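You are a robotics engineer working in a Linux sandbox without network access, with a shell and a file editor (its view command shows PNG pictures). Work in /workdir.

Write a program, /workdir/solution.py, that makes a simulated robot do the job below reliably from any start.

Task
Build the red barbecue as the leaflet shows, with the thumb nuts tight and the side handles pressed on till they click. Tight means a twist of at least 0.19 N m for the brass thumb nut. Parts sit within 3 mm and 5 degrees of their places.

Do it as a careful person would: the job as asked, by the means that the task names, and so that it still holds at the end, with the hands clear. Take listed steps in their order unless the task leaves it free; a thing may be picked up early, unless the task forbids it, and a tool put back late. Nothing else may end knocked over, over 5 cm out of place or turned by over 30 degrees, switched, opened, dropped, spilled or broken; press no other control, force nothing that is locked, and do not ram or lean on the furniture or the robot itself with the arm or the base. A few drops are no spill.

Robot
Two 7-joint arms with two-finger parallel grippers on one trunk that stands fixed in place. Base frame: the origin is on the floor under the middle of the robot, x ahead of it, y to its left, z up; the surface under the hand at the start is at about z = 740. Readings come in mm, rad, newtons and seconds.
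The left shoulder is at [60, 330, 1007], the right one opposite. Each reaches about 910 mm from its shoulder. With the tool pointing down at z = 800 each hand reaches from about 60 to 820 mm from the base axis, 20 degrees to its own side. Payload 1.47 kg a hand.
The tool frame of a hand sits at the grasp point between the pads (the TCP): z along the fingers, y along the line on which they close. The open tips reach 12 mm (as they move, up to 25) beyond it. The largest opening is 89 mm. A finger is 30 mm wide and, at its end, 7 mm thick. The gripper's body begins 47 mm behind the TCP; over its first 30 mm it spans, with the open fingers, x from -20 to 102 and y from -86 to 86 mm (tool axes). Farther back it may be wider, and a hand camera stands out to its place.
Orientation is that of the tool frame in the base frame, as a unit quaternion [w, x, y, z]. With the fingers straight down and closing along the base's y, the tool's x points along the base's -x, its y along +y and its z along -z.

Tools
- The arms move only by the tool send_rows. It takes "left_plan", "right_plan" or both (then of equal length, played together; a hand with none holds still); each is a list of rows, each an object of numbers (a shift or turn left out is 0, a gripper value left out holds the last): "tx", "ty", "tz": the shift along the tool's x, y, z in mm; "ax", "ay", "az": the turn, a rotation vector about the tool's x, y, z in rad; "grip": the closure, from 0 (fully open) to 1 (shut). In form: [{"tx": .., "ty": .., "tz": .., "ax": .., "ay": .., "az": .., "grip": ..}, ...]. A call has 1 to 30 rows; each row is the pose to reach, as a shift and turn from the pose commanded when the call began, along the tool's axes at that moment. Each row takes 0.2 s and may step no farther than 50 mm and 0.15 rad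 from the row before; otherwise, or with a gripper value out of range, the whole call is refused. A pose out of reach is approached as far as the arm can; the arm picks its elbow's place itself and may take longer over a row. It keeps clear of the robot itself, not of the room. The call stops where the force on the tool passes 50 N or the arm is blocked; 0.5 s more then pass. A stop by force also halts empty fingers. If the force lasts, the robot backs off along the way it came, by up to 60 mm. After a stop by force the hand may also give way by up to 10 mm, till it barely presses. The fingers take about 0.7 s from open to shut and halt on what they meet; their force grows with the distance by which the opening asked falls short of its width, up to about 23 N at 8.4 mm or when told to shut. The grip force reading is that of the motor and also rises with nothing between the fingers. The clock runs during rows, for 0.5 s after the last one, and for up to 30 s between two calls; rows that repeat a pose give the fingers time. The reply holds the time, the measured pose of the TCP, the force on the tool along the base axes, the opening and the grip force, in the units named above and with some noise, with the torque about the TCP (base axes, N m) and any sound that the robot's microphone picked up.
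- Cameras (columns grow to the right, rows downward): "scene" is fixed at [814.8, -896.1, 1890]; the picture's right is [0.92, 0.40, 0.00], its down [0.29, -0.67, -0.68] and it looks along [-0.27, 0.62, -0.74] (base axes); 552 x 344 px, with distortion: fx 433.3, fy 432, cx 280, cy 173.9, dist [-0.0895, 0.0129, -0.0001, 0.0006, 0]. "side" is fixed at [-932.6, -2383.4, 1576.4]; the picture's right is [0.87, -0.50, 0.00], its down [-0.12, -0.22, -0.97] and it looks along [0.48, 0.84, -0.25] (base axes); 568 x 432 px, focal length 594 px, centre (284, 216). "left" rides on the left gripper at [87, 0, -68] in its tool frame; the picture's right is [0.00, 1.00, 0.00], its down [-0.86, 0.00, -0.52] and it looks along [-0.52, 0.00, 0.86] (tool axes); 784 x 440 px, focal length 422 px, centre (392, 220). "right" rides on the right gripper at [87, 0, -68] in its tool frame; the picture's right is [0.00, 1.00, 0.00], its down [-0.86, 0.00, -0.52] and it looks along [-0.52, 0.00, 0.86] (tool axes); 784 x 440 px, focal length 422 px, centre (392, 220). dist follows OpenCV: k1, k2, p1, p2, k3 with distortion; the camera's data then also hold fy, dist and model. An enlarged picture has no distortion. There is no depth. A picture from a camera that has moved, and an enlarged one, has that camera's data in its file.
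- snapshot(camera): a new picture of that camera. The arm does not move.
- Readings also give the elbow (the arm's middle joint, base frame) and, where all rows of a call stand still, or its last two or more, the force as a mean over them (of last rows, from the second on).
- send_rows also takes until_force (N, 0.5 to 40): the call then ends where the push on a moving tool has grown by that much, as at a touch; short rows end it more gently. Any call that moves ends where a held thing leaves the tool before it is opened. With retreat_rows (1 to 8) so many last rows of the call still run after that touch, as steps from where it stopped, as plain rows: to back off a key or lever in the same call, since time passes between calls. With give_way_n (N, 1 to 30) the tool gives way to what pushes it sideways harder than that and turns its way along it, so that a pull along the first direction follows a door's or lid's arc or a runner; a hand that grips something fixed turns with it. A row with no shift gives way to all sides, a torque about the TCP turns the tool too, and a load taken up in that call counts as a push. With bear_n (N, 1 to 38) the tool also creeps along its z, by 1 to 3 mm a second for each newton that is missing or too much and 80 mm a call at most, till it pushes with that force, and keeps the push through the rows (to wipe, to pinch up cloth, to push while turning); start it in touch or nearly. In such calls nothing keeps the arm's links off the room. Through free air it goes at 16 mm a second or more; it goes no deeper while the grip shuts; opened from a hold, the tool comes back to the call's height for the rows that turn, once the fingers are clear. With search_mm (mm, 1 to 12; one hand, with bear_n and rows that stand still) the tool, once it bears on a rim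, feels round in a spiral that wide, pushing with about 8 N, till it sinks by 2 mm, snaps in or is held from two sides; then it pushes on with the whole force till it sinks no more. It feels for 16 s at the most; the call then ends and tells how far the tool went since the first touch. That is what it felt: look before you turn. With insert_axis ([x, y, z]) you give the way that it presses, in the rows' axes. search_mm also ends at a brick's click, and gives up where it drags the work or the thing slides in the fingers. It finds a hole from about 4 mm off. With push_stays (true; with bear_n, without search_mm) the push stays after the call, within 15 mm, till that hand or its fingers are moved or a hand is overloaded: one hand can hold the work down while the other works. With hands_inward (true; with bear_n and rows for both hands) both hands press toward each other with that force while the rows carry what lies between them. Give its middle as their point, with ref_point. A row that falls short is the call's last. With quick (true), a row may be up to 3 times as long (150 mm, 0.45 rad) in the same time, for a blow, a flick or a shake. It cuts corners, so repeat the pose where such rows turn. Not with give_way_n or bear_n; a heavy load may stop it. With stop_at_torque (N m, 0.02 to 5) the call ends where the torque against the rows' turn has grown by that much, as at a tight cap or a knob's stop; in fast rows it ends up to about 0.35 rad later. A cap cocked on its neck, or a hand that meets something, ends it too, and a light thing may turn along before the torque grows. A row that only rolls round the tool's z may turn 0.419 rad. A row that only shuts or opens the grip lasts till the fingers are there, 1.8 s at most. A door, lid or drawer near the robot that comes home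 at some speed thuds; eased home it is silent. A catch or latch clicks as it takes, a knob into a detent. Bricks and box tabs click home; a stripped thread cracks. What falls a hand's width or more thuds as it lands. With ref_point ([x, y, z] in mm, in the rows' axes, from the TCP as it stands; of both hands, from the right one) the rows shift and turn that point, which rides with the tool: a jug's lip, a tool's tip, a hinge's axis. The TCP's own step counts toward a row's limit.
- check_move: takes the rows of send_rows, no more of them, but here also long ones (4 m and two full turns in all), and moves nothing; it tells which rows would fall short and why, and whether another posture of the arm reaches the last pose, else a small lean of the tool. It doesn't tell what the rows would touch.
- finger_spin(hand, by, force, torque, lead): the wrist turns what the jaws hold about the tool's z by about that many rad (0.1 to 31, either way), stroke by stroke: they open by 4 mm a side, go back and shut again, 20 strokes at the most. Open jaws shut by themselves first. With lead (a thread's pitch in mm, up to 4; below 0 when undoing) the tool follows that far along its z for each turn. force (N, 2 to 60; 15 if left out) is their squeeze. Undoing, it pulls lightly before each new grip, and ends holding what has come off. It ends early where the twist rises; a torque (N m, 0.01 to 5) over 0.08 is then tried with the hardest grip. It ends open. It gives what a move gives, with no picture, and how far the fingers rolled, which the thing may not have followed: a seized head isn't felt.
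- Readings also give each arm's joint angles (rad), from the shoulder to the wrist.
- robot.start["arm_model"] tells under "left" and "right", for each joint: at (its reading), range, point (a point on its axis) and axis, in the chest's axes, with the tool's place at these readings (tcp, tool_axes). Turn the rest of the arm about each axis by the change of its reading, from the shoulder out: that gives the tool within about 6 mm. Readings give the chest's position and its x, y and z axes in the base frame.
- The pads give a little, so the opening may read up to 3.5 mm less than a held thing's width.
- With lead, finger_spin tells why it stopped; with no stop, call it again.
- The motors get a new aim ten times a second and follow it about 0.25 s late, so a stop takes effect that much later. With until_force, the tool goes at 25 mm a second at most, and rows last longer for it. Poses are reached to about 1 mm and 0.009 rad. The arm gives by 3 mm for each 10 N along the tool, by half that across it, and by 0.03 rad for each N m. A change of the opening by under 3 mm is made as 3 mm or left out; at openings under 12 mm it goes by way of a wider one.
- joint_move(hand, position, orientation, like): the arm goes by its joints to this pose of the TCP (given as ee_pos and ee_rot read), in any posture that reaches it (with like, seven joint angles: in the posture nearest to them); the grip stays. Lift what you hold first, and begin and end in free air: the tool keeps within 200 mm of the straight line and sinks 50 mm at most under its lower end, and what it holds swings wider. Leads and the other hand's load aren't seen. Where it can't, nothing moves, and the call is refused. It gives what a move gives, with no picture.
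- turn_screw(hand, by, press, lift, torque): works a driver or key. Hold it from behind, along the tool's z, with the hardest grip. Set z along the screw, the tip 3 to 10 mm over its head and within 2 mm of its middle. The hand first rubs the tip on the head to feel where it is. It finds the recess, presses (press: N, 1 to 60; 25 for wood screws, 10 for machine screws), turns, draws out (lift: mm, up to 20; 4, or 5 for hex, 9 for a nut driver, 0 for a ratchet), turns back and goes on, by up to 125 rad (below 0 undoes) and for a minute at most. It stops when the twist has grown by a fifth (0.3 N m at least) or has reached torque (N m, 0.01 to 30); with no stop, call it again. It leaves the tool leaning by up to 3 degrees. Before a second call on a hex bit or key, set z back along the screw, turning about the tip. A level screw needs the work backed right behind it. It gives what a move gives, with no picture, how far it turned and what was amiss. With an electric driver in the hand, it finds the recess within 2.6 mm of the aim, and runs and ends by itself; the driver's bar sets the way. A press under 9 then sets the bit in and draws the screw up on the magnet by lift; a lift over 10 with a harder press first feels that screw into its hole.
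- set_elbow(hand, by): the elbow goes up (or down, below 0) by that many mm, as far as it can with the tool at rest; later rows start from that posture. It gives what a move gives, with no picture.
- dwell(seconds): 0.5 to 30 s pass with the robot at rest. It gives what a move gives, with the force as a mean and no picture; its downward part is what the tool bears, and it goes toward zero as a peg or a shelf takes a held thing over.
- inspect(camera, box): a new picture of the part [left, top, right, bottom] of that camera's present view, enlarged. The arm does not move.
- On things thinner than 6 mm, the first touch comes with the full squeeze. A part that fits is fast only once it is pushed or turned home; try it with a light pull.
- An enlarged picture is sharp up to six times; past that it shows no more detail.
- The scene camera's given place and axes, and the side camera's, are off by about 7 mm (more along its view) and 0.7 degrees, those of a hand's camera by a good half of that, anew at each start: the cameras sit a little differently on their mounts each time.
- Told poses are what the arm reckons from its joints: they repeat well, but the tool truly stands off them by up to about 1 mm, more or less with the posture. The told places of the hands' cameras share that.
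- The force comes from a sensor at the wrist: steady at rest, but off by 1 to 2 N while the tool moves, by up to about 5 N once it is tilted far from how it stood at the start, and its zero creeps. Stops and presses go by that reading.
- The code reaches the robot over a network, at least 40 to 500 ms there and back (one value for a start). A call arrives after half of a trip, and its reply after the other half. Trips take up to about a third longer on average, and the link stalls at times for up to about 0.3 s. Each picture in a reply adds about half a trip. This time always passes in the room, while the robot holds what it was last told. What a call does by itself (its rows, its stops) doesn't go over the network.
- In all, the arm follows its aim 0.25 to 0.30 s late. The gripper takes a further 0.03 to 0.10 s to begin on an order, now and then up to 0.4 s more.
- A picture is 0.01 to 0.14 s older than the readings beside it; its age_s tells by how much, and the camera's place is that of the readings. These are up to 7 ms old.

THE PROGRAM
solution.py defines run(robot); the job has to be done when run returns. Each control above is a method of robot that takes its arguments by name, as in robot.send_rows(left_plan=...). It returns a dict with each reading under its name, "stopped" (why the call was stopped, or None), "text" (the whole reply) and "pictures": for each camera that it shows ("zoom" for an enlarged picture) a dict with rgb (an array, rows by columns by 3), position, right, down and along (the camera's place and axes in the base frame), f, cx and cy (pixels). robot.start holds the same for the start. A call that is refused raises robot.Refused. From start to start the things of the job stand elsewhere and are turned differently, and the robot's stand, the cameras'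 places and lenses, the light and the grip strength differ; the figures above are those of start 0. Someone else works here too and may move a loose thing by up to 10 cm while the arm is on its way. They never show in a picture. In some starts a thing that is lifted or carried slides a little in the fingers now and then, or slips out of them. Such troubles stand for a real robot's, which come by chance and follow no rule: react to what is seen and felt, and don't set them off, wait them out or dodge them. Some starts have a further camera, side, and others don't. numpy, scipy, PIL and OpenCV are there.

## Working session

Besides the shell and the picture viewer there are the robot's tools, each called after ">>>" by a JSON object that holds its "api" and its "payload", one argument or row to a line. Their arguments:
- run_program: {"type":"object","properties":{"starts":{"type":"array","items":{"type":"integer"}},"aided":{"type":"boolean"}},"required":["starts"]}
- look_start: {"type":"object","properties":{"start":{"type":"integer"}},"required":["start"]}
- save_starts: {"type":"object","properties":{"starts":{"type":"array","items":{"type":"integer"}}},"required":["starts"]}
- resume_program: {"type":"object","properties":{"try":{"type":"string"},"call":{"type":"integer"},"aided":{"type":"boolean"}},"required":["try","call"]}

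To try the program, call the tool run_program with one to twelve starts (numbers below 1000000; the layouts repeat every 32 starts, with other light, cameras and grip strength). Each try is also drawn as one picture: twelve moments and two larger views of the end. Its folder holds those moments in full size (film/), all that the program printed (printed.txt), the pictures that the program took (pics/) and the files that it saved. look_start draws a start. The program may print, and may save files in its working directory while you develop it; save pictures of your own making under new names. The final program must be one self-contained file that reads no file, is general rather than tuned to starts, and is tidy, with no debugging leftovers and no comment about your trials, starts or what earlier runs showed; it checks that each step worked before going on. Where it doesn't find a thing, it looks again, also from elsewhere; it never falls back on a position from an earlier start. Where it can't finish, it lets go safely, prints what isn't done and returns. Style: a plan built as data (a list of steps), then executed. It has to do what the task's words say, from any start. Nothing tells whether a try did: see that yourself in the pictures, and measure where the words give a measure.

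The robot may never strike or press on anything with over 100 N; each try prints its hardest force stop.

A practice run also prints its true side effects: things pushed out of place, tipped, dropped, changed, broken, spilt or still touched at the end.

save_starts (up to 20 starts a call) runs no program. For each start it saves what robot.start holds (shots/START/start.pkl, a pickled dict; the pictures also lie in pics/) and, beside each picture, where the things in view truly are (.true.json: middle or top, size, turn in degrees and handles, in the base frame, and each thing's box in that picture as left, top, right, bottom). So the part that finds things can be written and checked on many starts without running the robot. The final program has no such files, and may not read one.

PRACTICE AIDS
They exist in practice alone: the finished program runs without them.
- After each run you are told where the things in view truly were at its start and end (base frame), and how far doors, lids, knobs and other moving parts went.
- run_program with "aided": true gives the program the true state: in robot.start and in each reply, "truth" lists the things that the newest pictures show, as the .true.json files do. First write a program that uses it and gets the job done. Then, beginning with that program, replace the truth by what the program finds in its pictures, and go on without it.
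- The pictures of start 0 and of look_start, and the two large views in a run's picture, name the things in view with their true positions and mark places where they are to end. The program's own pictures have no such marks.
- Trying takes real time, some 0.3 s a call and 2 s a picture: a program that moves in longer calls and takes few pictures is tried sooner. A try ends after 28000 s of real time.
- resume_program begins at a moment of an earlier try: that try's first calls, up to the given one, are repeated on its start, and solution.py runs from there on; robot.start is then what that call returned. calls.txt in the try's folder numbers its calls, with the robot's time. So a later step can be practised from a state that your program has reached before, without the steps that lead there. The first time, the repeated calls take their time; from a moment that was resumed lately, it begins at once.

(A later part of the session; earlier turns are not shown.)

```bash
cd /workdir && cat src/27_search.py src/30_kinematics.py src/40_arms.py src/50_bench.py
```

```text
# ---------------------------------------------------------------------------------------------
# Finding parts that have fallen
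# ---------------------------------------------------------------------------------------------

def unexplained_edges(view, things, scale):
    """The directions of the picture's edges that none of these things accounts for."""
    blur = max(0.5 * scale, 1.2)
    directions = edge_directions(view.colours(blur / 2), blur, view.grain)
    known = np.zeros((*directions.shape[:2], 12), bool)
    for thing in things:
        points, tangents = visible_edges(thing, view, [], 5000)
        pixels = view.pixels(points)
        right, down = (view.pixels(points + tangents) - pixels).T
        known[(*pixels.round().astype(int).T[::-1], np.round(np.arctan2(down, right) * 12 / np.pi).astype(int) % 12)] = True
    width = 2 * round(1.5 * scale + 1.5) + 1
    known = ndimage.maximum_filter(known, (width, width, 3), mode="wrap")
    own = np.round(np.arctan2(directions[..., 1:], directions[..., :1]) * 6 / np.pi).astype(int) % 12
    hidden = silhouette(view, [*view.grippers, *(thing for thing in things if thing.model is LEAFLET)], 4)
    return directions * ~(np.take_along_axis(known, own, 2) | hidden[..., None])


class Search:
    """Finds a part that rests in any attitude.

    Many poses of its middle are tried, and the best of them climb to where they agree better with the pictures.
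    """

    def __init__(self, kind, views, things, level):
        model = Model(kind.model.solids)
        self.middle, self.random = pose(model.middle), np.random.default_rng(0)
        self.edges = [(view, view.scale_at(level), unexplained_edges(view, things, view.scale_at(level))) for view in views]
        cells = np.c_[model.points / 5, np.abs(model.tangents) * 1.5, model.normals.sum(1) * 0.7].round()
        chosen = self.random.permutation(np.unique(cells, axis=0, return_index=True)[1])
        self.points, self.tangents = model.points[chosen] - self.middle[:3, 3], model.tangents[chosen]
        self.normals, self.sharp = model.normals[chosen], model.sharp[chosen]

    def scores(self, turns, places, blur, most):
        """How well each pose agrees with the pictures, judged by so many edge points."""
        turns, points = turns.as_matrix(), self.points[:most]
        total = -0.01 * (TABLE_Z - 3 - places[:, 2] - (turns[:, 2] @ points.T).min(1)).clip(0)
        for view, scale, directions in self.edges:
            rays = np.einsum("nij,ni->nj", turns, unit(view.camera[:3, 3] - places))
            first, second = np.float32(rays @ self.normals[:most].transpose(1, 2, 0))
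            length = np.sqrt(1.001 - np.float32(rays @ self.tangents[:most].T) ** 2)
            shown = np.where(self.sharp[:most], length * (np.maximum(first, second) > 0), (length - np.abs(first + second)).clip(0))
            blurred = cv2.GaussianBlur(directions, (0, 0), blur * scale)
            total += (agreement(view, blurred, points, self.tangents[:most], turns, places) * shown).mean(1)
        return total

    def best(self, turns, places, blur, most, count, crowd, gap):
        """Which poses are the best; no more than a crowd of them lie within the gap of each other."""
        order = np.argsort(-self.scores(turns, places, blur, most))
        near, chosen = cdist(places[order], places[order]) < gap, np.zeros(len(order), bool)
        for rank in range(len(order)):
            chosen[rank] = (near[rank] & chosen).sum() < crowd
        return order[chosen][:count]

    def climb(self, turns, places, blur, most, brood=20):
        """For each pose, the best of some poses near it."""
        steps = self.random.normal(size=(len(places), brood, 6)) * self.random.uniform(size=(len(places), brood, 1)) * blur
        steps[:, 0] = 0
        steps, parents, extent = steps.reshape(-1, 6), np.arange(len(places)).repeat(brood), self.points.std(0)
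        turns = turns[parents] * Rotation.from_rotvec(steps[:, 3:] / np.sqrt((extent ** 2).sum() - extent ** 2))
        places = places[parents] + turns.apply(steps[:, :3] * (1 + extent / 8))
        best = self.scores(turns, places, blur, most).reshape(-1, brood).argmax(1) + np.arange(0, len(places), brood)
        return turns[best], places[best]

    def sown(self, centre, half, count):
        """The best of many random poses that have the middle in this box, and rather lie on a side than lean."""
        angles = self.random.normal(size=(count, 3)) * (9, 0.3, 0.3) * self.random.uniform(size=(count, 1)) ** 0.7
        turns = Rotation.from_euler("ZYX", angles + self.random.integers(4, size=(count, 3)) * (np.pi / 2, 0, np.pi / 2))
        places = centre + self.random.uniform(-1, 1, (count, 3)) * half
        best = np.argsort(-self.scores(turns, places, 7, 40))[:int(300 / np.sqrt(np.prod(half) / 1e6 + 1))]
        return turns[best], places[best]

    def places(self, centre, half, count):
        """The likeliest poses that have the middle in this box."""
        turns, places = zip(*(self.sown(centre, half, 30000) for _ in range(int(np.prod(half) / 1e6) + 1)))
        turns, places = Rotation.concatenate(turns), np.vstack(places)
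        for blur, climbers, most in ((7, 300, 40), (5, 300, 60), (4, 200, 80), (3, 150, 100), (2, 100, 150), (1.5, 60, 250)):
            best = self.best(turns, places, blur, most, climbers, climbers // 4, min(half))
            turns, places = self.climb(*self.climb(turns[best], places[best], blur, most), blur, most)
        return [pose(places[index], turns[index].as_rotvec()) @ inverse(self.middle)
                for index in self.best(turns, places, 1.5, 400, count, 1, min(half) / 2)]


def rests(thing, things):
    """Whether the thing touches the table or one of the things, without sinking into any."""
    return -4 < min(clearance(thing, things, 8), thing.probes()[:, 2].min() - TABLE_Z) < 5


def fit_any_way_up(kind, places, views, things):
    """The best fit of a part that has about one of these poses, but may be rolled over or turned end for end."""
    middle, long = pose(kind.model.middle), np.eye(3)[0 if kind.turns else 2]
    spread = np.r_[2, 2, 2, np.where(long, 0.2 * (kind.turns > 0), 0.06)]
    rolls = {BURNER: 8, POST: 2}.get(kind, 4)

    def tried(place):
        thing = Thing(kind.model, place)
        thing.pose = fit(thing, views, things, spread, (3, 1.5), place @ middle).pose
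        shifts = grid(*((size, 1.5) for size in 1.5 + long * thing.radius() / 2), 0, 0, 0)
        thing.pose = scan(thing, views, things, shifts, 1.5, thing.pose @ middle, 1)[0]
        return fit(thing, views, things, spread, (1.5, 0.8, 0.4), thing.pose @ middle)

    def support(seen):
        upright = 1.05 if tilt_of(seen.pose) < 0.8 else 1.0
        return seen.count * (seen.match - 0.25) * upright * (1.0 if rests(Thing(kind.model, seen.pose), things) else 0.6)

    def turned(place):
        return [tried(place @ middle @ flat(0, 0, 0, end) @ pose(turn=(roll, 0, 0)) @ inverse(middle))
                for roll in np.arange(rolls) * 2 * np.pi / rolls for end in (0, np.pi)[:1 + (kind.turns == 1)]]

    best = max(turned(places[0]) + [tried(place) for place in places[1:]], key=support)
    return max([best] + turned(best.pose), key=support)


# ---------------------------------------------------------------------------------------------
# Arm kinematics
# ---------------------------------------------------------------------------------------------

SHOULDER = {hand: np.array([60.0, 330.0 * SIDE[hand], 1007.0]) for hand in HANDS}
UPPER_ARM = np.array([52.5, 0.0, 293.0])
FOREARM = np.array([-77.5, 0.0, 342.5])
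WRIST_TO_TCP = np.array([-76.0, 0.0, 246.8])
JOINT_LOW = np.array([-3.054, -2.024, -3.054, -0.052, -3.054, -1.658, -3.054])
JOINT_HIGH = np.array([3.054, 2.059, 3.054, 3.159, 3.054, 3.106, 3.054])
HALF_TURN = pose(turn=(0, 0, np.pi))
CAMERA_TILT = 0.5441
CAMERA_IN_TOOL = pose((86.8, 0, -68.4), (0, -CAMERA_TILT, 0)) @ pose(turn=(0, 0, np.pi / 2))


def pointing_down(position, heading, lean=0.0, roll=0.0):
    """A tool pose with the camera towards the heading; leaning lifts the camera."""
    return flat(*position, heading) @ pose(turn=(np.pi + roll, 0, 0)) @ pose(turn=(0, lean, 0))


def looking_at(target, distance, heading, slant=0.0):
    """A tool pose whose camera sees the target clear of the fingers, from the side of the heading."""
    tool = pointing_down((0, 0, 0), heading, CAMERA_TILT - 0.16 - slant)
    eye = np.array([np.sin(slant) * np.cos(heading), np.sin(slant) * np.sin(heading), np.cos(slant)]) * distance
    return pose(target + eye - (tool @ CAMERA_IN_TOOL)[:3, 3]) @ tool


def joint_frames(hand, joints):
    """The frames behind the seven joints; the last one is the tool's."""
    frames, frame = [], pose(SHOULDER[hand])
    links = ((0, 0, 0), (0, 0, 0), UPPER_ARM, FOREARM, (0, 0, 0), WRIST_TO_TCP * (1, 0, 0), WRIST_TO_TCP * (0, 0, 1))
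    for index, (angle, link) in enumerate(zip(joints, links)):
        frame = frame @ pose(turn=(0, angle, 0) if index % 2 else (0, 0, -SIDE[hand] * angle)) @ pose(link)
        frames.append(frame)
    return frames[:-1] + [frame @ HALF_TURN]


def limb_points(hand, joints):
    """Points along the middle of the arm, from the elbow to the flange."""
    frames = joint_frames(hand, joints)
    return np.vstack([np.linspace(frames[2][:3, 3], frames[3][:3, 3], 7), frames[5][:3, 3],
                      carry(frames[6], (0, 0, -160))])


def best_posture(hand, tool, near=None, loyalty=0.01):
    """The most comfortable joint angles for a tool pose and their strain, or (None, inf).

    The wrist roll is swept over its range; the other joints follow from it in closed form.
    """
    roll = np.tile(np.linspace(-2.85, 2.85, 96), 2)
    branch = np.repeat([1.0, -1.0], 96)
    flange = (tool @ HALF_TURN)[:3, :3] @ Rotation.from_euler("z", -roll).as_matrix()
    wrist = tool[:3, 3] - flange @ WRIST_TO_TCP - SHOULDER[hand]
    upper, fore, span = np.linalg.norm(UPPER_ARM), np.linalg.norm(FOREARM), np.linalg.norm(wrist, axis=1)
    bend = np.arccos(np.clip((span ** 2 - upper ** 2 - fore ** 2) / (2 * upper * fore), -1, 1))
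    elbow = bend + np.arctan2(UPPER_ARM[0], UPPER_ARM[2]) - np.arctan2(FOREARM[0], FOREARM[2])
    unbend = Rotation.from_euler("y", -elbow).as_matrix()
    local = unbend @ UPPER_ARM + FOREARM
    hinge = flange[:, :, 1]
    towards = wrist - hinge * (wrist * hinge).sum(1, keepdims=True)
    share = local[:, 2] / np.maximum(np.linalg.norm(towards, axis=1), 1e-6)
    z = unit(towards) * share[:, None]
    z += np.cross(hinge, unit(towards)) * (branch * np.sqrt(np.clip(1 - share ** 2, 0, 1)))[:, None]
    x = unit((wrist - local[:, 2:] * z) / local[:, :1])
    forearm = np.stack([x, np.cross(z, x), z], axis=2)
    arm = forearm @ unbend
    hand_turn = forearm.transpose(0, 2, 1) @ flange
    first = np.arctan2(arm[:, 1, 2], arm[:, 0, 2])
    second = np.arccos(np.clip(arm[:, 2, 2], -1, 1))
    third = np.arctan2(arm[:, 2, 1], -arm[:, 2, 0])
    flip = np.abs(third) > np.pi / 2
    joints = np.c_[wrap(first + np.pi * flip), np.where(flip, -second, second), wrap(third + np.pi * flip), elbow,
                   np.arctan2(-hand_turn[:, 0, 1], hand_turn[:, 1, 1]),
                   np.arctan2(-hand_turn[:, 2, 0], hand_turn[:, 2, 2]), roll]
    joints[:, ::2] *= -SIDE[hand]
    slack = np.minimum(joints - JOINT_LOW, JOINT_HIGH - joints).min(1)
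    elbow_height = (arm @ UPPER_ARM)[:, 2]
    strain = (0.15 * joints[:, 4] ** 2 + 0.03 * joints[:, 2] ** 2 + 0.01 * roll ** 2
              + 2 * np.clip(0.6 - slack, 0, None) ** 2 + 3 * np.clip(0.6 - bend, 0, None) ** 2
              + np.clip(60 - elbow_height, 0, None) / 300 + np.clip(200 - span, 0, None) / 200)
    if near is not None:
        strain += loyalty * ((joints - near) ** 2).sum(1)
    strain[(np.abs(share) > 1) | (bend < 0.2) | (slack < 0.12) | (elbow_height < -90)
           | (np.abs(joints[:, 4]) > 2.0)] = np.inf
    best = np.argmin(strain)
    return (joints[best], strain[best]) if np.isfinite(strain[best]) else (None, np.inf)


# ---------------------------------------------------------------------------------------------
# Moving the arms
# ---------------------------------------------------------------------------------------------

ROW_KEYS = ("tx", "ty", "tz", "ax", "ay", "az")
MOST_ROWS = 30
GIVE = 0.35         # how far the arm gives for each newton along the tool


class Trouble(Exception):
    """Something did not go as planned."""


def between(a, b, share):
    """The pose part of the way along the straight line and the shortest turn from a to b."""
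    result = a @ pose(turn=turn_of(inverse(a) @ b) * share)
    result[:3, 3] = a[:3, 3] + (b[:3, 3] - a[:3, 3]) * share
    return result


def subdivided(start, waypoints, step, turn):
    poses = []
    for end in waypoints:
        distance, angle = apart(start, end)
        count = int(max(distance / step, angle / turn)) + 1
        poses += [between(start, end, (index + 1) / count) for index in range(count)]
        start = end
    return poses


def closure(opening):
    return float(np.clip(1 - opening / 88.7, 0, 1))


def rows_for(start, poses, openings=()):
    rows = [dict(zip(ROW_KEYS, map(float, twist_of(inverse(start) @ goal)))) for goal in poses]
    for row, opening in zip(rows, openings):
        row["grip"] = closure(opening)
    return rows


class Arms:
    """The robot's controls, in terms of poses in the base frame."""

    def __init__(self, robot):
        self.robot = robot
        self.state = dict(robot.start)
        self.aim = {hand: self.tool(hand) for hand in HANDS}
        self.heard = ""

    def call(self, control, **arguments):
        try:
            reply = getattr(self.robot, control)(**arguments)
        except self.robot.Refused as refusal:
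            raise Trouble(f"{control} was refused: {refusal}") from refusal
        self.state.update(reply)
        self.heard += f"{reply.get('heard', '')} "
        return reply

    def tool(self, hand):
        w, x, y, z = self.state[f"{hand}_ee_rot"]
        return pose(self.state[f"{hand}_ee_pos"], Rotation.from_quat([x, y, z, w]).as_rotvec())

    def joints(self, hand):
        return np.array(self.state[f"{hand}_joint angles"])

    def force(self, hand):
        return np.array(self.state[f"{hand}_contact_force"])

    def opening(self, hand):
        return self.state[f"{hand}_gripper_width"]

    def send(self, hand, poses, openings=(), **options):
        """Sends one call's rows; tells why the hand stopped short, if it did."""
        start = self.aim[hand]
        reply = self.call("send_rows", **{f"{hand}_plan": rows_for(start, poses, openings)}, **options)
        stop = reply["stopped"] or ("out of reach" if "out of reach" in reply["text"] else None)
        tool, self.aim[hand] = self.tool(hand), poses[-1]
        if stop:
            self.aim[hand] = min(subdivided(start, poses, 0.3, 0.004), key=lambda passed: np.dot(apart(passed, tool), (1, 80)))
        elif "bear_n" in options:
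            sunk = (inverse(poses[-1]) @ tool)[2, 3] + GIVE * options["bear_n"]
            self.aim[hand] = poses[-1] @ flat(0, 0, sunk)
        if "search_mm" in options or (stop and apart(self.aim[hand], tool)[0] > 3):
            self.aim[hand] = tool
        return stop

    def move(self, hand, *waypoints, step=35.0, turn=0.14, **options):
        """Goes through the waypoints on straight lines; tells why it stopped short, if it did."""
        poses = subdivided(self.aim[hand], waypoints, step, turn) + [waypoints[-1]]
        while poses:
            count = next((index for index, goal in enumerate(poses[:MOST_ROWS])
                          if apart(self.aim[hand], goal)[1] > 2.8), MOST_ROWS)
            stop = self.send(hand, poses[:count], **options)
            if stop:
                return stop
            poses = poses[count:]
        return None

    def swing(self, hand, tool, joints):
        """Goes by the joints to a pose in free air, in the posture nearest to these angles."""
        x, y, z, w = map(float, Rotation.from_matrix(tool[:3, :3]).as_quat())
        stop = self.call("joint_move", hand=hand, position=tool[:3, 3].tolist(), orientation=[w, x, y, z],
                         like=joints.tolist())["stopped"]
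        self.aim[hand] = self.tool(hand) if stop else tool
        return stop

    def grip(self, hand, opening):
        self.call("send_rows", **{f"{hand}_plan": [{"grip": closure(opening)}]})


# ---------------------------------------------------------------------------------------------
# Getting about and looking
# ---------------------------------------------------------------------------------------------

HOME = {hand: pointing_down((330, 380 * SIDE[hand], 1080), 0) for hand in HANDS}
ASIDE = {hand: pointing_down((200, 440 * SIDE[hand], 1260), 0) for hand in HANDS}
HEADINGS = np.arange(12) * np.pi / 6
LIMB_RADIUS = 62.0
ROOM, ELBOW_ROOM = 20.0, 45.0      # the gaps that a travelling arm keeps from things and from the other arm


@dataclass(eq=False)
class Part(Thing):
    kind: Kind = None
    step: object = None     # the step that is done with it
    fastened: bool = False
    rough: bool = False     # whether it has yet to be seen which way up it rests


class Bench(Arms):
    """The arms, and what is known of the things around them."""

    def __init__(self, robot):
        super().__init__(robot)
        self.mounts = {hand: np.eye(4) for hand in HANDS}
        self.held = {}
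        self.firebox = Thing(FIREBOX, flat(560, 90, TABLE_Z))
        self.table = self.leaflet = self.board = None
        self.parts = []
        self.pedestals = [Thing(PEDESTAL, flat(*SHOULDER[hand][:2], TABLE_Z)) for hand in HANDS]

    def things(self, *without):
        """All that stands on the table, as far as it is known."""
        known = [self.firebox, Thing(KNOBS, self.firebox.pose), self.leaflet, self.board, *self.parts]
        return [thing for thing in known if thing and thing not in without]

    def obstacles(self, *without):
        room = [Thing(WALL_AND_SHELF, self.table.pose)] if self.table else []
        return self.things(*without) + room + self.pedestals

    def gripper(self, hand, tool=None):
        return Thing(gripper_model(round(self.opening(hand)), True), self.tool(hand) if tool is None else tool)

    def grippers_in_sight(self, hand, tool):
        """What the hand's camera has before it of both grippers, with the hand at this pose."""
        return [Thing(gripper_model(round(self.opening(hand)), False), tool), self.gripper(OTHER[hand])]

    def sight(self, hand, tool):
        return Sight(tool @ CAMERA_IN_TOOL @ self.mounts[hand], self.grippers_in_sight(hand, tool))

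    def room(self, hand, tool, joints, enough):
        """The gap that the arm and its load would keep from the room, if smaller than enough."""
        load, obstacles = [self.gripper(hand, tool)], self.obstacles()
        if hand in self.held:
            part, in_hand = self.held[hand]
            load.append(part.at(tool @ in_hand))
            obstacles.remove(part)
        for thing in load:
            enough = min(clearance(thing, obstacles, enough), thing.probes()[:, 2].min() - TABLE_Z)
        return self.limb_room(hand, joints, enough)

    def limb_room(self, hand, joints, enough):
        limb, loads = limb_points(hand, joints), [part for part, _ in self.held.values()]
        return min(thing.distance(limb, enough + LIMB_RADIUS)
                   for thing in self.obstacles(*loads) if thing not in self.pedestals) - LIMB_RADIUS if self.table else enough

    def arm_points(self, hand, tool, joints):
        points = [limb_points(hand, joints), carry(tool, [(0, 0, -90), (70, 0, -80), (0, 0, -25)])]
        if hand in self.held:
            part, in_hand = self.held[hand]
            ends = np.linspace(part.model.low, part.model.high, 5) * (1, 0, 1)
            points.append(carry(tool @ in_hand, ends))
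        return np.vstack(points)

    def elbow_room(self, hand, tool, joints, other_poses=()):
        """The gap that the arm would keep from the other one, at these poses or else where that is."""
        other = OTHER[hand]
        stances = [(at, best_posture(other, at)[0]) for at in other_poses] or [(self.tool(other), self.joints(other))]
        theirs = np.vstack([self.arm_points(other, *stance) for stance in stances if stance[1] is not None])
        return cdist(self.arm_points(hand, tool, joints), theirs).min() - 2 * LIMB_RADIUS

    def way_out(self, hand, tool, level, loyalty):
        """The tool poses and postures from this pose into the open at the level: up, then towards the robot if need be."""
        def stance(at):
            return at, best_posture(hand, at, self.joints(hand), loyalty)[0]

        rise = max(level - tool[2, 3], 0)
        ups = (stance(raised(tool, min(rise, height))) for height in (rise, 90, 60, 30, 0))
        knee = next((up for up in ups if up[1] is not None), (tool, self.joints(hand)))
        inwards = unit(((300, 0, 0) + np.outer((165, 500, -100), (0, SIDE[hand], 0)) - tool[:3, 3]) * (1, 1, 0))
        for back in [0 * UP] + [length * inward for length in (30, 60, 120, 200) for inward in inwards]:
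            end = stance(pose(back + rise * UP) @ tool)
            if end[1] is not None and self.room(hand, *end, ROOM) >= ROOM:
                least = self.room(hand, *knee, ROOM) - 1
                line = [stance(at) for at in subdivided(knee[0], [end[0]], 20, 1)[:-1]]
                if all(self.room(hand, at, knee[1] if joints is None else joints, ROOM) >= least for at, joints in line):
                    return [knee, end]
        return None

    def route(self, hand, goal):
        """The lowest clear way to the goal: its straight beginning, the swing of the joints, and its straight end."""
        start = self.aim[hand]
        least = min(ELBOW_ROOM, self.elbow_room(hand, start, self.joints(hand))) - 5
        joints = best_posture(hand, goal, self.joints(hand))[0]
        if joints is None or self.elbow_room(hand, goal, joints) < ELBOW_ROOM - 5:
            return None
        for level in sorted({start[2, 3], goal[2, 3], *np.arange(min(start[2, 3], goal[2, 3]) + 30, 1210, 30)}):
            out = self.way_out(hand, start, level, 1.0)
            into = out and self.way_out(hand, goal, level, 0.01)
            if into:
                (first, leaving), (last, arriving) = out[-1], into[-1]
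                count = int(max(apart(first, last)[0] / 30, np.abs(arriving - leaving).max() / 0.12)) + 2
                swing = [(joint_frames(hand, joints)[-1], joints) for joints in np.linspace(leaving, arriving, count)[1:-1]]
                if (all(self.elbow_room(hand, *stance) >= least for stance in out + swing + into)
                        and all(self.room(hand, *stance, ROOM) >= ROOM for stance in swing[::-1])):
                    return [out[0][0], first], swing + into[-1:], [into[0][0], goal]
        return None

    def follow(self, hand, goal):
        """Goes to the goal if there is a clear way; tells whether there was."""
        def straight(waypoints):
            waypoints = [end for start, end in zip([self.aim[hand]] + waypoints, waypoints) if apart(start, end)[0] > 0.01]
            return self.move(hand, *waypoints) if waypoints else None

        if np.allclose(self.aim[hand], goal):
            return True
        route = self.route(hand, goal)
        if route is None:
            return False
        beginning, stances, end = route
        stop = straight(beginning)
        try:
            stop = stop or self.swing(hand, *stances[-1])
        except Trouble:
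            stop = self.move(hand, *(tool for tool, _ in stances))
        stop = stop or straight(end)
        if stop and stop != "out of reach":
            raise Trouble(f"the {hand} arm was stopped on its way: {stop}")
        return not stop

    def travel(self, hand, goal):
        """Takes the hand through free air to the goal, with the other hand out of the way if need be."""
        if self.follow(hand, goal):
            return
        for mover, rest in ((OTHER[hand], HOME), (OTHER[hand], ASIDE), (hand, HOME), (OTHER[hand], ASIDE)):
            if self.follow(mover, rest[mover]) and self.follow(hand, goal):
                return
        raise Trouble(f"the {hand} arm has no clear way to {goal[:3, 3].round()}")

    def go_home(self):
        for hand in sorted(HANDS, key=lambda hand: -SIDE[hand] * self.aim[hand][1, 3]):
            self.travel(hand, HOME[hand])

    def viewpoint(self, hand, target, distances, fault, headings=HEADINGS, other_poses=()):
        """The tool pose for looking at the target whose strain and fault are least, or None."""
        options = []
        for distance, heading, slant in itertools.product(distances, headings, (-0.6, -0.3, 0.0, 0.3, 0.6, 0.9)):
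            tool = looking_at(target, distance, heading, slant)
            joints, strain = best_posture(hand, tool, self.joints(hand))
            if joints is not None:
                options.append((strain, tool, joints))
        best, least = None, np.inf
        for strain, tool, joints in sorted(options, key=lambda option: option[0]):
            if (strain < least and self.room(hand, tool, joints, 45) >= 45
                    and self.elbow_room(hand, tool, joints, other_poses or [HOME[OTHER[hand]]]) > ELBOW_ROOM):
                cost = strain + fault(self.sight(hand, tool))
                if cost < least:
                    best, least = tool, cost
        return best, least

    def snap(self, hand, zoom_on=None):
        """A picture of the hand's camera; enlarged, if points are given that it has to show."""
        if zoom_on is None:
            picture = self.call("snapshot", camera=hand)["pictures"][hand]
        else:
            sight = self.sight(hand, self.tool(hand))
            pixels = sight.pixels(zoom_on).clip(0, sight.size)
            half = sight.size / 2 * np.clip((np.ptp(pixels, axis=0) / sight.size).max(), 1 / 4, 1)
            middle = ((pixels.min(0) + pixels.max(0)) / 2).clip(half, sight.size - half)
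            box = np.r_[middle - half, middle + half].round().astype(int).tolist()
            picture = self.call("inspect", camera=hand, box=box)["pictures"]["zoom"]
        return View(picture, hand, self.mounts[hand], self.grippers_in_sight(hand, self.tool(hand)))
```

```bash
cd /workdir && cat src/60_survey.py
```

```text
# ---------------------------------------------------------------------------------------------
# Knowing where everything is
# ---------------------------------------------------------------------------------------------

def area(centre, half, z, step=30.0):
    """Points on a level rectangle."""
    xs, ys = (np.linspace(middle - size, middle + size, int(2 * size / step) + 2) for middle, size in zip(centre, half))
    return np.array([(x, y, z) for x in xs for y in ys])


class Surveyor(Bench):
    """Finds the things on the table, and finds them again when they have moved."""

    def look(self, target, distances, fault, hands=HANDS, headings=HEADINGS, zoom_on=None):
        """A picture of the target from where the fault is least."""
        choices = [(hand, *self.viewpoint(hand, target, distances, fault, headings))
                   for hand in hands if hand not in self.held]
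        hand, tool, _ = min(choices, key=lambda choice: choice[2])
        if tool is None:
            raise Trouble(f"no hand can look at {target.round()}")
        self.travel(hand, tool)
        return self.snap(hand, zoom_on)

    def look_round(self, part, count):
        """Enlarged pictures of a part from different sides."""
        target, blockers, views = part.middle(), self.things(part), []
        points = part.probes()[::len(part.model.probes) // 60 + 1]
        length = part.pose[:3, :3] @ (part.model.high - part.model.low > 80) * (part.kind is not GRATE)

        def fault(sight):
            ray = unit(sight.camera[:3, 3] - target)
            return (5 * (1 - sight.shows(points, blockers).mean()) + (1 - ray[2]) + 2 * abs(ray @ length)
                    + 2.5 * repeats(sight, views, target, 0.8))

        for _ in range(count):
            views.append(self.look(target, (270 + part.radius() * 2 / 3,), fault,
                                   zoom_on=surroundings(points, 35 + part.radius() / 4)))
        return views

    def cover(self, views, points, enough):
        """Adds pictures to the views until all these points have been seen well enough from above."""
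        blockers = [thing for thing in self.things() if thing not in self.parts]

        def worth(sight):
            return sight.shows(points, blockers) * unit(sight.camera[:3, 3] - points)[:, 2] ** 2

        def fault(sight):
            return 6 * (1 - worth(sight) @ focus / focus.sum()) + 3 * repeats(sight, views, target, 0.4)

        hidden = np.any([thing.model.hides(carry(inverse(thing.pose), points), 1e5 * UP, 12) for thing in blockers], 0)
        lack = np.where(hidden, 0, enough - sum(map(worth, views))).clip(0)
        near = np.exp(-(cdist(points, points) / 120) ** 2)
        while (near @ lack ** 2).max() > 0.8:
            worst = np.argmax(near @ lack ** 2)
            target, total = points[worst], lack.sum()
            focus = lack * (0.3 + near[worst])
            views.append(self.look(target, (400,), fault, ["left" if target[1] > 0 else "right"]))
            lack = (lack - worth(views[-1])).clip(0)
            if lack.sum() > total - 3:
                lack[near[worst] > 0.4] = 0

    def assembly(self):
        """The firebox with the parts that have been fitted, as one thing; and all other things."""
        fitted = [part for part in self.parts if part.step]
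        return joined(self.firebox, *fitted), self.things(self.firebox, *fitted)

    def find_firebox(self, spots):
        """Looks for the firebox from above these spots in turn; gives the picture that showed it."""
        for hand, spot in itertools.product(HANDS, spots):
            self.travel(hand, looking_at((*spot, TABLE_Z), 470, 0, -0.1))
            view, guess = self.snap(hand), self.assembly()[0].at(flat(*spot, TABLE_Z))
            poses = scan(guess, [view], [], grid((150, 10), (200, 10), 0, 0, 0, (0.4, 0.05)), 10, count=4)
            found = best_fit(guess, poses, [view], [], (10, 10, 8, 0.01, 0.01, 0.05), (8, 4, 2, 1))
            if found.match > 0.45:
                self.shift_firebox(flat(*found.pose[:2, 3], TABLE_Z, yaw_of(found.pose)))
                return view
        raise Trouble("the firebox isn't to be seen")

    def register(self, views, anew):
        """Corrects each view's camera by the firebox, which may first be found anew; tells whether any view shows it."""
        (whole, blockers), shown = self.assembly(), False
        for view in views:
            standing = locate(whole, [view], blockers, *STANDING, whole.pose)
            seen = fit(whole.at(standing.pose), [view], blockers, (1, 1, 1, 0.003, 0.003, 0.003), (1.5, 0.8, 0.4), view.camera)
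            if seen.match > 0.38 and seen.count > 120:
                if anew and not shown:
                    self.shift_firebox(standing.pose)
                view.camera, shown = self.firebox.pose @ inverse(seen.pose) @ view.camera, True
        return shown

    def look_into_firebox(self, hand, heading):
        points = carry(self.firebox.pose, area((0, 40 * SIDE[hand]), (120, 140), 90))
        target = points.mean(0)

        def fault(sight):
            return 4 * (1 - sight.shows(points, []).mean()) + 3 * (1 - unit(sight.camera[:3, 3] - target)[2])

        return self.look(target, (300, 380), fault, [hand], heading + np.array([-0.4, 0, 0.4]))

    def calibrate_cameras(self, views):
        """Calibrates the cameras on the firebox; tells whether several views of each agree."""
        calibrate(self.firebox, views, self.mounts, True)
        return min(calibrate(self.firebox, views, self.mounts, False).values()) >= 2

    def find_table_and_leaflet(self, views):
        covers = self.things(self.leaflet)
        poses = scan(self.table, views, covers, grid((120, 4), (120, 4), 0, 0, 0, (0.06, 0.01)), 4, count=4)
        found = best_fit(self.table, poses, views, covers, (5, 5, 0, 0, 0, 0.01), (6, 3, 1.5))
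        if not found.convinces():
            raise Trouble("the edges of the table aren't to be seen")
        self.table.pose, self.leaflet.pose = found.pose, found.pose @ flat(160, 0)
        poses = scan(self.leaflet, views, covers, grid((80, 4), (80, 4), 0, 0, 0, (0.12, 0.02)), 4)
        self.leaflet.pose = best_fit(self.leaflet, poses, views, covers, (10, 10, 0, 0, 0, 0.02), (6, 3, 1.5)).pose

    def missing(self, kind):
        return kind.count - sum(part.kind is kind for part in self.parts)

    def places_on_table(self, kind, views):
        """The poses at which the views seem to show missing parts of this kind, as they were laid out."""
        centre, half = self.table.pose[:3, 3], TABLE.high[:2] + (15, 100)
        if kind is not POST:
            beds = [part for part in self.parts if kind is NUT and part.kind is not NUT and not part.step]
            return find_lying(kind, self.missing(kind), views, self.table, self.things(self.board, *beds), centre, half)
        found = find_board(views, self.things(self.board), centre, half)
        if found.match > 0.42:
            self.board = Thing(BOARD, settled(Thing(BOARD, found.pose)))
        posts = [Thing(POST.model, self.board.pose @ hole) for hole in BOARD_HOLES if self.board]
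        return [post.pose for post in posts if clearance(post, self.parts, 1.0) > 0][:self.missing(POST)]

    def find_parts(self, views, kinds=KINDS):
        """Adds the parts that are still missing and that the views show on the table."""
        for kind in filter(self.missing, kinds):
            self.parts += [Part(kind.model, place, kind, rough=kind is NUT) for place in self.places_on_table(kind, views)]

    def over_firebox(self, points):
        return (np.abs(carry(inverse(self.firebox.pose), points)[..., :2]) < (160, 240)).all(-1)

    def in_firebox(self, part):
        return part.middle()[2] > TABLE_Z + 40 and self.over_firebox(part.middle())

    def shift_firebox(self, new_pose):
        """Sets the firebox's pose; the parts that rest on it go along."""
        loads = [part for part, _ in self.held.values()]
        for part in self.parts:
            if part not in loads and self.in_firebox(part):
                part.pose = new_pose @ inverse(self.firebox.pose) @ part.pose
        self.firebox.pose = new_pose

    def confirm(self, part):
        """Looks closely at a part that may rest in any attitude; it stays known only if it is there."""
        self.parts = [other for other in self.parts if other is not part]
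        views, things, centre = self.look_round(part, 2 if part.kind is NUT else 3), self.things(), part.middle()
        self.register(views, False)
        if part.kind is NUT:
            spots = brass_spots(views, self.table, self.things(self.board, *self.parts), self.parts, centre, (16, 16, 16), 2)
            seen = fit_nut(next(spots, centre), views, things)
        else:
            search = Search(part.kind, views, [self.table, *things], centre[2])
            places = search.places(centre, np.full(3, 25 + part.radius() / 3), 3)
            seen = fit_any_way_up(part.kind, places + [part.pose], views, things)
        if seen.convinces() and seen.match > 0.45:
            part.pose, part.rough = settled(part.at(seen.pose)), False
            self.parts.append(part)
        return part in self.parts

    def review(self, views):
        """Corrects the poses of the loose parts that the views show, and forgets those that have gone."""
        for part in [part for part in self.parts if not part.step]:
            blockers = self.things(part)
            showing = [view for view in views if view.shows(part.probes(), blockers).mean() > 0.6]
            if showing:
                seen = fit(part, showing, blockers, LYING[0], (3, 1.5, 1), pose(part.middle()))
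                if seen.convinces():
                    part.pose = settled(part.at(seen.pose))
                else:
                    self.parts.remove(part)

    def guesses(self, part, views, reach):
        """Poses that a missing part may have: on the table, where it was, or in any attitude within reach of that."""
        yield from self.places_on_table(part.kind, views)
        if rests(part, self.things()):
            yield part.pose
        room = surroundings(carry(self.table.pose, TABLE.corners), 60)
        low, high = np.maximum(part.middle() - reach, room.min(0)), np.minimum(part.middle() + reach, room.max(0))
        centre, half = np.r_[(low + high)[:2] / 2, TABLE_Z + 75], np.r_[(high - low)[:2] / 2, 75]
        if part.kind is NUT:
            spots = brass_spots(views, self.table, self.things(), self.parts, centre, half, 5)
            yield from map(nut_at, itertools.islice(spots, 4))
        else:
            yield from Search(part.kind, views, [self.table, *self.things()], centre[2]).places(centre, half, 3)

    def look_again(self, part):
        """Looks for a part that isn't for sure where it was, ever farther round it, and for other things that have moved."""
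        self.parts = [other for other in self.parts if other is not part]
        self.call("send_rows", left_plan=[{"grip": 1.0}], right_plan=[{"grip": 1.0}])
        views, tried = [self.look_into_firebox("left", np.pi / 2)], []
        if not self.register(views, True):
            views = [self.find_firebox([self.firebox.pose[:2, 3]])]
        points = carry(self.table.pose, area((0, 0), TABLE.high[:2] - 10, 10, 40))
        points[self.over_firebox(points), 2] = TABLE_Z + FIREBOX.high[2] + 15
        for reach, enough in ((220, 2.2), (1500, 1.4), (1500, 2.8)):
            self.cover(views, points[np.linalg.norm((points - part.middle())[:, :2], axis=1) < reach], enough)
            self.review(views)
            for guess in (Part(part.model, place, part.kind) for place in self.guesses(part, views, reach)):
                if all(np.linalg.norm(guess.middle() - spot) > 15 for spot in tried):
                    tried.append(guess.middle())
                    with contextlib.suppress(Trouble):
                        self.confirm(guess)
                if not self.missing(part.kind):
                    break
            self.find_parts(views, [kind for kind in KINDS if kind is not part.kind])
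            if not self.missing(part.kind):
                return

    def survey(self):
        """Finds the firebox, calibrates both cameras on it, and finds all the other things."""
        self.call("send_rows", left_plan=[{"grip": 1.0}], right_plan=[{"grip": 1.0}])
        self.go_home()
        views = [self.find_firebox([(560, 90), (520, 230), (560, -60)])]
        self.leaflet = Thing(LEAFLET, self.firebox.pose @ flat(150, 0))
        self.table = Thing(TABLE, flat(*self.firebox.pose[:2, 3], TABLE_Z))
        self.cover(views, carry(self.table.pose, area((20, 0), TABLE.high[:2] - 20, 10, 40)), 1.0)
        for headings in ((np.pi / 2, -np.pi / 2), (0.0, np.pi), (0.8, -0.8)):
            views += [self.look_into_firebox(hand, heading) for hand in HANDS for heading in headings]
            if self.calibrate_cameras(views):
                break
        else:
            raise Trouble("the cameras could not be calibrated on the firebox")
        self.find_table_and_leaflet(views)
        for enough in (1.4, 2.8, 4.2):
            self.cover(views, carry(self.table.pose, area((0, 0), TABLE.high[:2] - 10, 10, 40)), enough)
            self.find_parts(views)
            if not any(map(self.missing, KINDS)):
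                break


def repeats(sight, views, target, angle):
    """By how much the views see the target from less than this angle off the sight."""
    ray = unit(sight.camera[:3, 3] - target)
    return sum(max(0.0, angle - np.linalg.norm(ray - unit(view.camera[:3, 3] - target))) for view in views)


def surroundings(points, margin):
    """The corners of a box round the points."""
    return np.array(list(itertools.product(*zip(points.min(0) - margin, points.max(0) + margin))))
```

```bash
cd /workdir && cat src/70_planner.py
```

```text
# ---------------------------------------------------------------------------------------------
# Choosing hands and holds
# ---------------------------------------------------------------------------------------------

PLAY = 6.0          # how much wider than a part the fingers open, at the least
MOST_COST = 7.0
STAND_BACK = flat(0, 0, -190)


@functools.cache
def holds_of(kind):
    """The costs and the tool poses, in the part's frame, of the ways to hold it; the cheapest first."""
    tip, holds = fingertip(kind.width), []
    pad = np.array([(x, 0, tip - z) for x in range(-15, 16) for z in range(43)])
    for heading, (rank, along) in itertools.product((0, np.pi)[:1 + (kind.turns == 1)], enumerate(kind.holds)):
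        cost = 0.15 * rank + 0.05 * heading
        for lean in np.arange(-15, 16) * 0.1:
            tool = pointing_down((0, 0, 0), heading, lean)
            points = carry(tool, pad)
            lift = kind.sides[0] - points[:, 2].min()
            touch = points[points[:, 2] + lift <= kind.sides[1]].mean(0)
            holds.append((cost + 1.2 * abs(lean), flat(along - touch[0], 0, lift) @ tool))
        for lean, share, side in itertools.product(np.arange(-31, 32) * 0.1, (0.25, 0.75), (0, -11, 11)):
            if not kind.turns or (abs(lean) < 1.2 and not rank):
                spot = (along, 0, np.interp(share, (0, 1), kind.sides))
                holds.append((cost + 1.5 + 0.4 * abs(lean) + 0.03 * abs(side),
                              pointing_down(spot, heading, lean) @ flat(side, 0, 4 - tip)))
    if kind is BURNER:
        holds += [(cost + 1.0 + abs(roll), rolled(kind, roll) @ hold) for cost, hold in holds[::5] if cost < 0.8
                  for roll in (-0.6, -0.3, 0.3, 0.6)]
    return sorted(holds, key=lambda hold: hold[0])


def rolled(kind, angle):
    """The turn of a part about its length."""
    return pose(kind.model.middle, (angle, 0, 0)) @ pose(-kind.model.middle)


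@functools.cache
def passing_holds_of(kind):
    """The same for a part that lies on its side or its back; they leave room for the other hand."""
    size, holds = kind.model.high - kind.model.low, []
    rolls = 12 if kind is BURNER else 4 if abs(size[2] - kind.width) < 2.5 else 2 if kind.turns else 1
    lengthwise = pose(kind.model.middle, (0, 0 if kind.turns else np.pi / 2, 0))
    for roll, skew, heading, lean, along, shallow in itertools.product(
            np.arange(rolls) * 2 * np.pi / rolls, (0, -0.13, 0.13)[:1 + 2 * (kind is TENT)], (0, np.pi), (0, 0.4, 0.8),
            (-45, -30, -15, 15, 30, 45), (0, 3, 13)[:2 + (kind is TENT)]):
        if abs(along) < size.max() / 2 - 10:
            depth = min(size[2], kind.width) / 2 - 2 - shallow - 15 * np.sin(lean)
            tool = pointing_down((along, 0, -depth), heading, lean) @ flat(0, 0, -fingertip(kind.width))
            holds.append((abs(along) / 50 + 1.2 * lean + shallow / 10, lengthwise @ pose(turn=(roll + skew, 0, 0)) @ tool))
    return holds


@functools.cache
def presses_of(kind):
    """The costs and the tool poses, in the part's frame, that have the shut fingertips on the middle of its top."""
    top, presses = np.r_[kind.model.middle[:2], kind.model.high[2]], []
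    for lean, heading in itertools.product((0, 0.25, -0.25, 0.5, -0.5, 0.75, 1.0), HEADINGS):
        tool = pointing_down((0, 0, 0), heading, lean)
        corners = carry(tool, gripper_model(0, False).corners)
        presses.append((0.6 * abs(lean), pose(top - corners[corners[:, 2] < corners[:, 2].min() + 0.5].mean(0)) @ tool))
    return presses


@functools.cache
def spins(count):
    return np.array([flat(0, 0, 0, 2 * np.pi * index / count) for index in range(count)])


def alike(kind, place):
    """The poses in which a part looks the same as at this one."""
    return place @ spins(kind.turns or 24)


def nearest_alike(part, place):
    """The pose nearest to the part's own in which it looks the same as at this one."""
    turn = yaw_of(inverse(place) @ part.pose)
    return place @ flat(0, 0, 0, turn - wrap(turn, 2 * np.pi / part.kind.turns) if part.kind.turns else turn)


@dataclass
class Way:
    """How a hand moves a part from one pose to another."""
    cost: float
    part: Part = None
    hand: str = None
    hold: np.ndarray = None
    start: np.ndarray = None
    end: np.ndarray = None
    dragged: bool = False
    first: object = None    # the other hand's way, if that passes the part on


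class Planner(Surveyor):
    """Works out which hand takes which part, and how."""

    def __init__(self, robot):
        super().__init__(robot)
        self.misses = []        # tool poses at which the fingers failed to take a part

    def gap(self, part, tool, opening):
        """The room round the gripper on its way to this pose, up to 8 mm; open, it comes from above, shut from behind."""
        gripper, obstacles = Thing(gripper_model(round(opening), True), tool), self.obstacles(part)
        gap = 8.0
        for height in (0, 14, 40):
            before = raised(tool, height) if opening else tool @ flat(0, 0, -height)
            gap = clearance(gripper.at(before), obstacles, gap) if gap > 0 else gap
        return gap

    def effort(self, hand, part, tool, opening, limit):
        """The cost of working on the part with the tool at this pose; inf if that can't be done within the limit."""
        joints, strain = best_posture(hand, tool)
        extra = max(-SIDE[hand] * tool[1, 3], 0) / 500 + 1.5 * sum(
            np.dot(apart(tool, miss), (1, 50)) < 12 for miss in self.misses)
        if strain + extra >= limit:
            return np.inf
        above, strain_above = best_posture(hand, raised(tool, 90), joints, 0.1)
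        if (above is None or self.limb_room(hand, joints, 15) < 15
                or self.elbow_room(hand, raised(tool, 90), above, [ASIDE[OTHER[hand]]]) < ELBOW_ROOM):
            return np.inf
        gap = self.gap(part, tool, opening)
        return max(strain, strain_above) + 0.02 * (8 - gap) ** 2 + extra if gap > 0.5 else np.inf

    def stance(self, hand, part, place, hold):
        """The least cost of holding the part at this place, and its pose for that."""
        kind = part.kind
        on_stud = kind is NUT and place[2, 3] > TABLE_Z + BURNER_SEAT and tilt_of(place) < 0.01
        places = alike(kind, place)[::12 if on_stud else 1]
        tools = places @ hold
        lowest = (tools[:, 2, :3] @ gripper_model(round(kind.width), True).corners.T).min(1) + tools[:, 2, 3]
        handy = ((tools[:, 2, 2] < 0.1) & (np.abs(tools[:, 2, 1]) < 0.6) & (lowest > TABLE_Z + 0.8)
                 & (np.linalg.norm(tools[:, :3, 3] - WRIST_TO_TCP[2] * tools[:, :3, 2] - SHOULDER[hand], axis=1) < 730))
        best = (np.inf, None)
        for turned in sorted(places[handy], key=lambda turned: best_posture(hand, turned @ hold)[1]):
            cost = self.effort(hand, part, turned @ hold, kind.width + PLAY, best[0])
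            best = (cost, turned) if cost < best[0] else best
        return best

    def best_way(self, parts, goal, memo, turners=(), limit=MOST_COST):
        """The cheapest way to move one of the parts, rather an early one, to the goal.

        If hands are named that are to turn it there, one of these takes it, with little lean.
        """
        def stance(part, place):
            key = (hand, id(part), id(hold), place.tobytes())
            if key not in memo:
                memo[key] = self.stance(hand, part, place, hold)
            return memo[key]

        best = Way(limit)
        for (cost, hold), hand in itertools.product(holds_of(parts[0].kind)[:7 if turners else None], turners or HANDS):
            for rank, part in enumerate(parts):
                spent = cost + 0.4 * rank
                if spent < best.cost:
                    taking, start = stance(part, part.pose)
                    if spent + taking < best.cost:
                        setting, end = stance(part, goal)
                        if spent + taking + setting < best.cost:
                            best = Way(spent + taking + setting, part, hand, hold, start, end)
        return best

    def free_spots(self, part, tilt=0.0):
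        """Poses on the table with room round them, those handy for both hands first."""
        spots = carry(self.table.pose, area((0, 0), TABLE.high[:2] - 60, 0, 25))
        far = np.max([np.linalg.norm(spots - SHOULDER[hand], axis=1) for hand in HANDS], axis=0)
        yaws = np.arange(4 if tilt else 1 + (part.kind.turns > 0)) * np.pi / 2
        taken, obstacles, room = [], self.obstacles(part), 45 if tilt else 22
        for spot in spots[np.argsort(far)]:
            if all(np.linalg.norm(spot - other) > 60 for other in taken):
                places = [on_table(part, flat(*spot, yaw) @ pose(turn=(0, tilt, 0)) @ pose(-part.model.middle)) for yaw in yaws]
                places = [place for place in places if all(
                    clearance(part.at(raised(place, height)), obstacles, room) >= room for height in (0, 40, 80))]
                taken += [spot] * bool(places)
                yield from places

    def halting_way(self, parts, goal, turners, halts, memo, limit):
        """The way to a halt from which the part can be taken on to the goal."""
        best = Way(limit)
        for part in parts:
            for halt in itertools.chain(halts, itertools.islice(self.free_spots(part), 8)):
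                first = self.best_way([part], halt, memo, limit=best.cost - 1.2)
                if first.part:
                    start, part.pose = part.pose, halt
                    first.cost += 1.2 + self.best_way([part], goal, memo, turners, best.cost - 1.2 - first.cost).cost
                    part.pose = start
                    best = first if first.cost < best.cost - 0.01 else best
        return best

    def slides_of(self, part):
        """The lengths and the ends of the straight ways over the table that are free for a part, the shortest first."""
        obstacles, slides = self.obstacles(part), []
        for heading in np.arange(24) * np.pi / 12 + yaw_of(self.table.pose):
            for length in np.arange(15, 260, 15):
                moved = part.at(pose((length * np.cos(heading), length * np.sin(heading), 0)) @ part.pose)
                if not over_table(self.table, moved.middle(), 35) or clearance(moved, obstacles, 4) < 4:
                    break
                slides.append((length, moved.pose))
        return sorted(slides, key=lambda slide: slide[0])

    def dragging_way(self, part):
        """The way to drag a part, with the fingertips on its top, to where it is easy to take."""
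        def ease(place, limit):
            return min([limit] + [cost + self.stance(hand, part, place, hold)[0] for cost, hold in plain for hand in HANDS])

        plain = [(cost, hold) for cost, hold in holds_of(part.kind) if cost < 1][::9]
        best = Way(ease(part.pose, MOST_COST) - 1.0)
        for length, end in self.slides_of(part):
            spent = length / 120 + (ease(end, best.cost) if length / 120 < best.cost else 0)
            for (cost, press), hand in itertools.product(presses_of(part.kind), HANDS):
                worst, limit = 0, (best.cost - spent) * 3 - cost
                for share in np.linspace(0, 1, length // 40 + 2):
                    if worst < limit:
                        worst = max(worst, self.effort(hand, part, between(part.pose, end, share) @ press, 0, limit))
                if worst < limit:
                    best = Way(spent + (cost + worst) / 3, part, hand, press, part.pose, end, True)
        return best

    def righting_way(self, part, limit):
        """The way to turn a round part so far that it falls from its head on its side, or from its side on its foot."""
        best, memo, start = Way(limit), {}, part.pose
        for halt in itertools.islice(self.free_spots(part, 1.83 if tilt_of(start) > 2.2 else 0.26), 32):
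            way = self.best_way([part], halt, memo, limit=min(best.cost, MOST_COST))
            if way.part and tilt_of(start) > 2.2:
                part.pose = on_table(part, halt @ pose(turn=(0, np.pi / 2 - 1.83, 0)))
                way.cost += self.righting_way(part, best.cost - way.cost).cost
                part.pose = start
            best = way if way.part and way.cost < best.cost - 0.01 else best
            if best.part and best.cost < (8 if tilt_of(start) > 2.2 else 4):
                break
        return best

    def meeting(self, part, holds):
        """The cost and the part's pose of the easiest meeting of the two hands with these holds."""
        grippers = [Thing(gripper_model(round(part.kind.width + 2 * PLAY), True), hold) for hold in holds.values()]
        best = (np.inf, None)
        if all(clearance(one.at(one.pose @ flat(0, 0, -back)), [other], 5) >= 5
               for one, other in (grippers, grippers[::-1]) for back in (0, 20, 40)):
            for turn, y in itertools.product(Rotation.random(200, random_state=0).as_rotvec(), (0, -130, 130)):
                place, cost, limbs = pose((450, y, TABLE_Z + 270), turn) @ pose(-part.model.middle), 0, []
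                for hand, back in itertools.product(HANDS, (np.eye(4), STAND_BACK)):
                    tool = place @ holds[hand] @ back
                    joints, strain = best_posture(hand, tool) if cost < best[0] and tool[2, 2] < 0.3 else (None, np.inf)
                    cost += strain / 2 if joints is not None and self.room(hand, tool, joints, 45) >= 45 else np.inf
                    limbs += [limb_points(hand, joints)] if cost < best[0] else []
                if cost < best[0] and cdist(np.vstack(limbs[:2]), np.vstack(limbs[2:])).min() > 2 * LIMB_RADIUS + ELBOW_ROOM:
                    best = (cost, place)
        return best

    def passing_way(self, part, goal):
        """The way to the goal, or else to the table, for a part that one hand has to pass to the other."""
        def options(hand, holds, place):
            found = ((cost, hold, *self.stance(hand, part, place, hold)) for cost, hold in holds)
            return [(cost + more, hold, at) for cost, hold, more, at in found if at is not None]

        plain = [(cost, hold) for cost, hold in holds_of(part.kind) if cost < 1.5][::3]
        picks = {hand: options(hand, passing_holds_of(part.kind), part.pose) for hand in HANDS}
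        for end in itertools.chain([goal], itertools.islice(self.free_spots(part), 2 * (part.kind is not POST))):
            ways = [Way(cost + more, part, OTHER[giver], spin @ hold, None, at @ inverse(spin), first=Way(cost, part, giver, pick, start))
                    for giver in HANDS if picks[giver] for more, hold, at in options(OTHER[giver], plain, end)
                    for cost, pick, start in picks[giver] for spin in spins(part.kind.turns or 4)]
            for way in sorted(ways, key=lambda way: way.cost)[:400]:
                cost, way.first.end = self.meeting(part, {way.hand: way.hold, way.first.hand: way.first.hold})
                if cost < 3:
                    return way
        return Way(np.inf)

    def next_way(self, parts, goal, turners, halts):
        """The way to the goal, or else one that makes that easier."""
        memo = {}
        best = self.best_way(parts, goal, memo, turners)
        if best.cost > 2.0 and parts[0].kind is not POST:
            way = self.halting_way(parts, goal, turners, halts, memo, best.cost)
            best = way if way.part else best
        for part in parts:
            lying = part.pose[2, 3] < TABLE_Z + 3 and tilt_of(part.pose) < 0.1
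            if lying and best.cost > 3.5 and not best.dragged:
                way = self.dragging_way(part)
                best = way if way.part else best
            if not best.part and tilt_of(part.pose) > 0.2:
                best = self.righting_way(part, 2 * MOST_COST) if part.kind in (NUT, CUP) else self.passing_way(part, goal)
        if not best.part:
            raise Trouble(f"no hand can take a {parts[0].kind.name} to its place")
        return best
```

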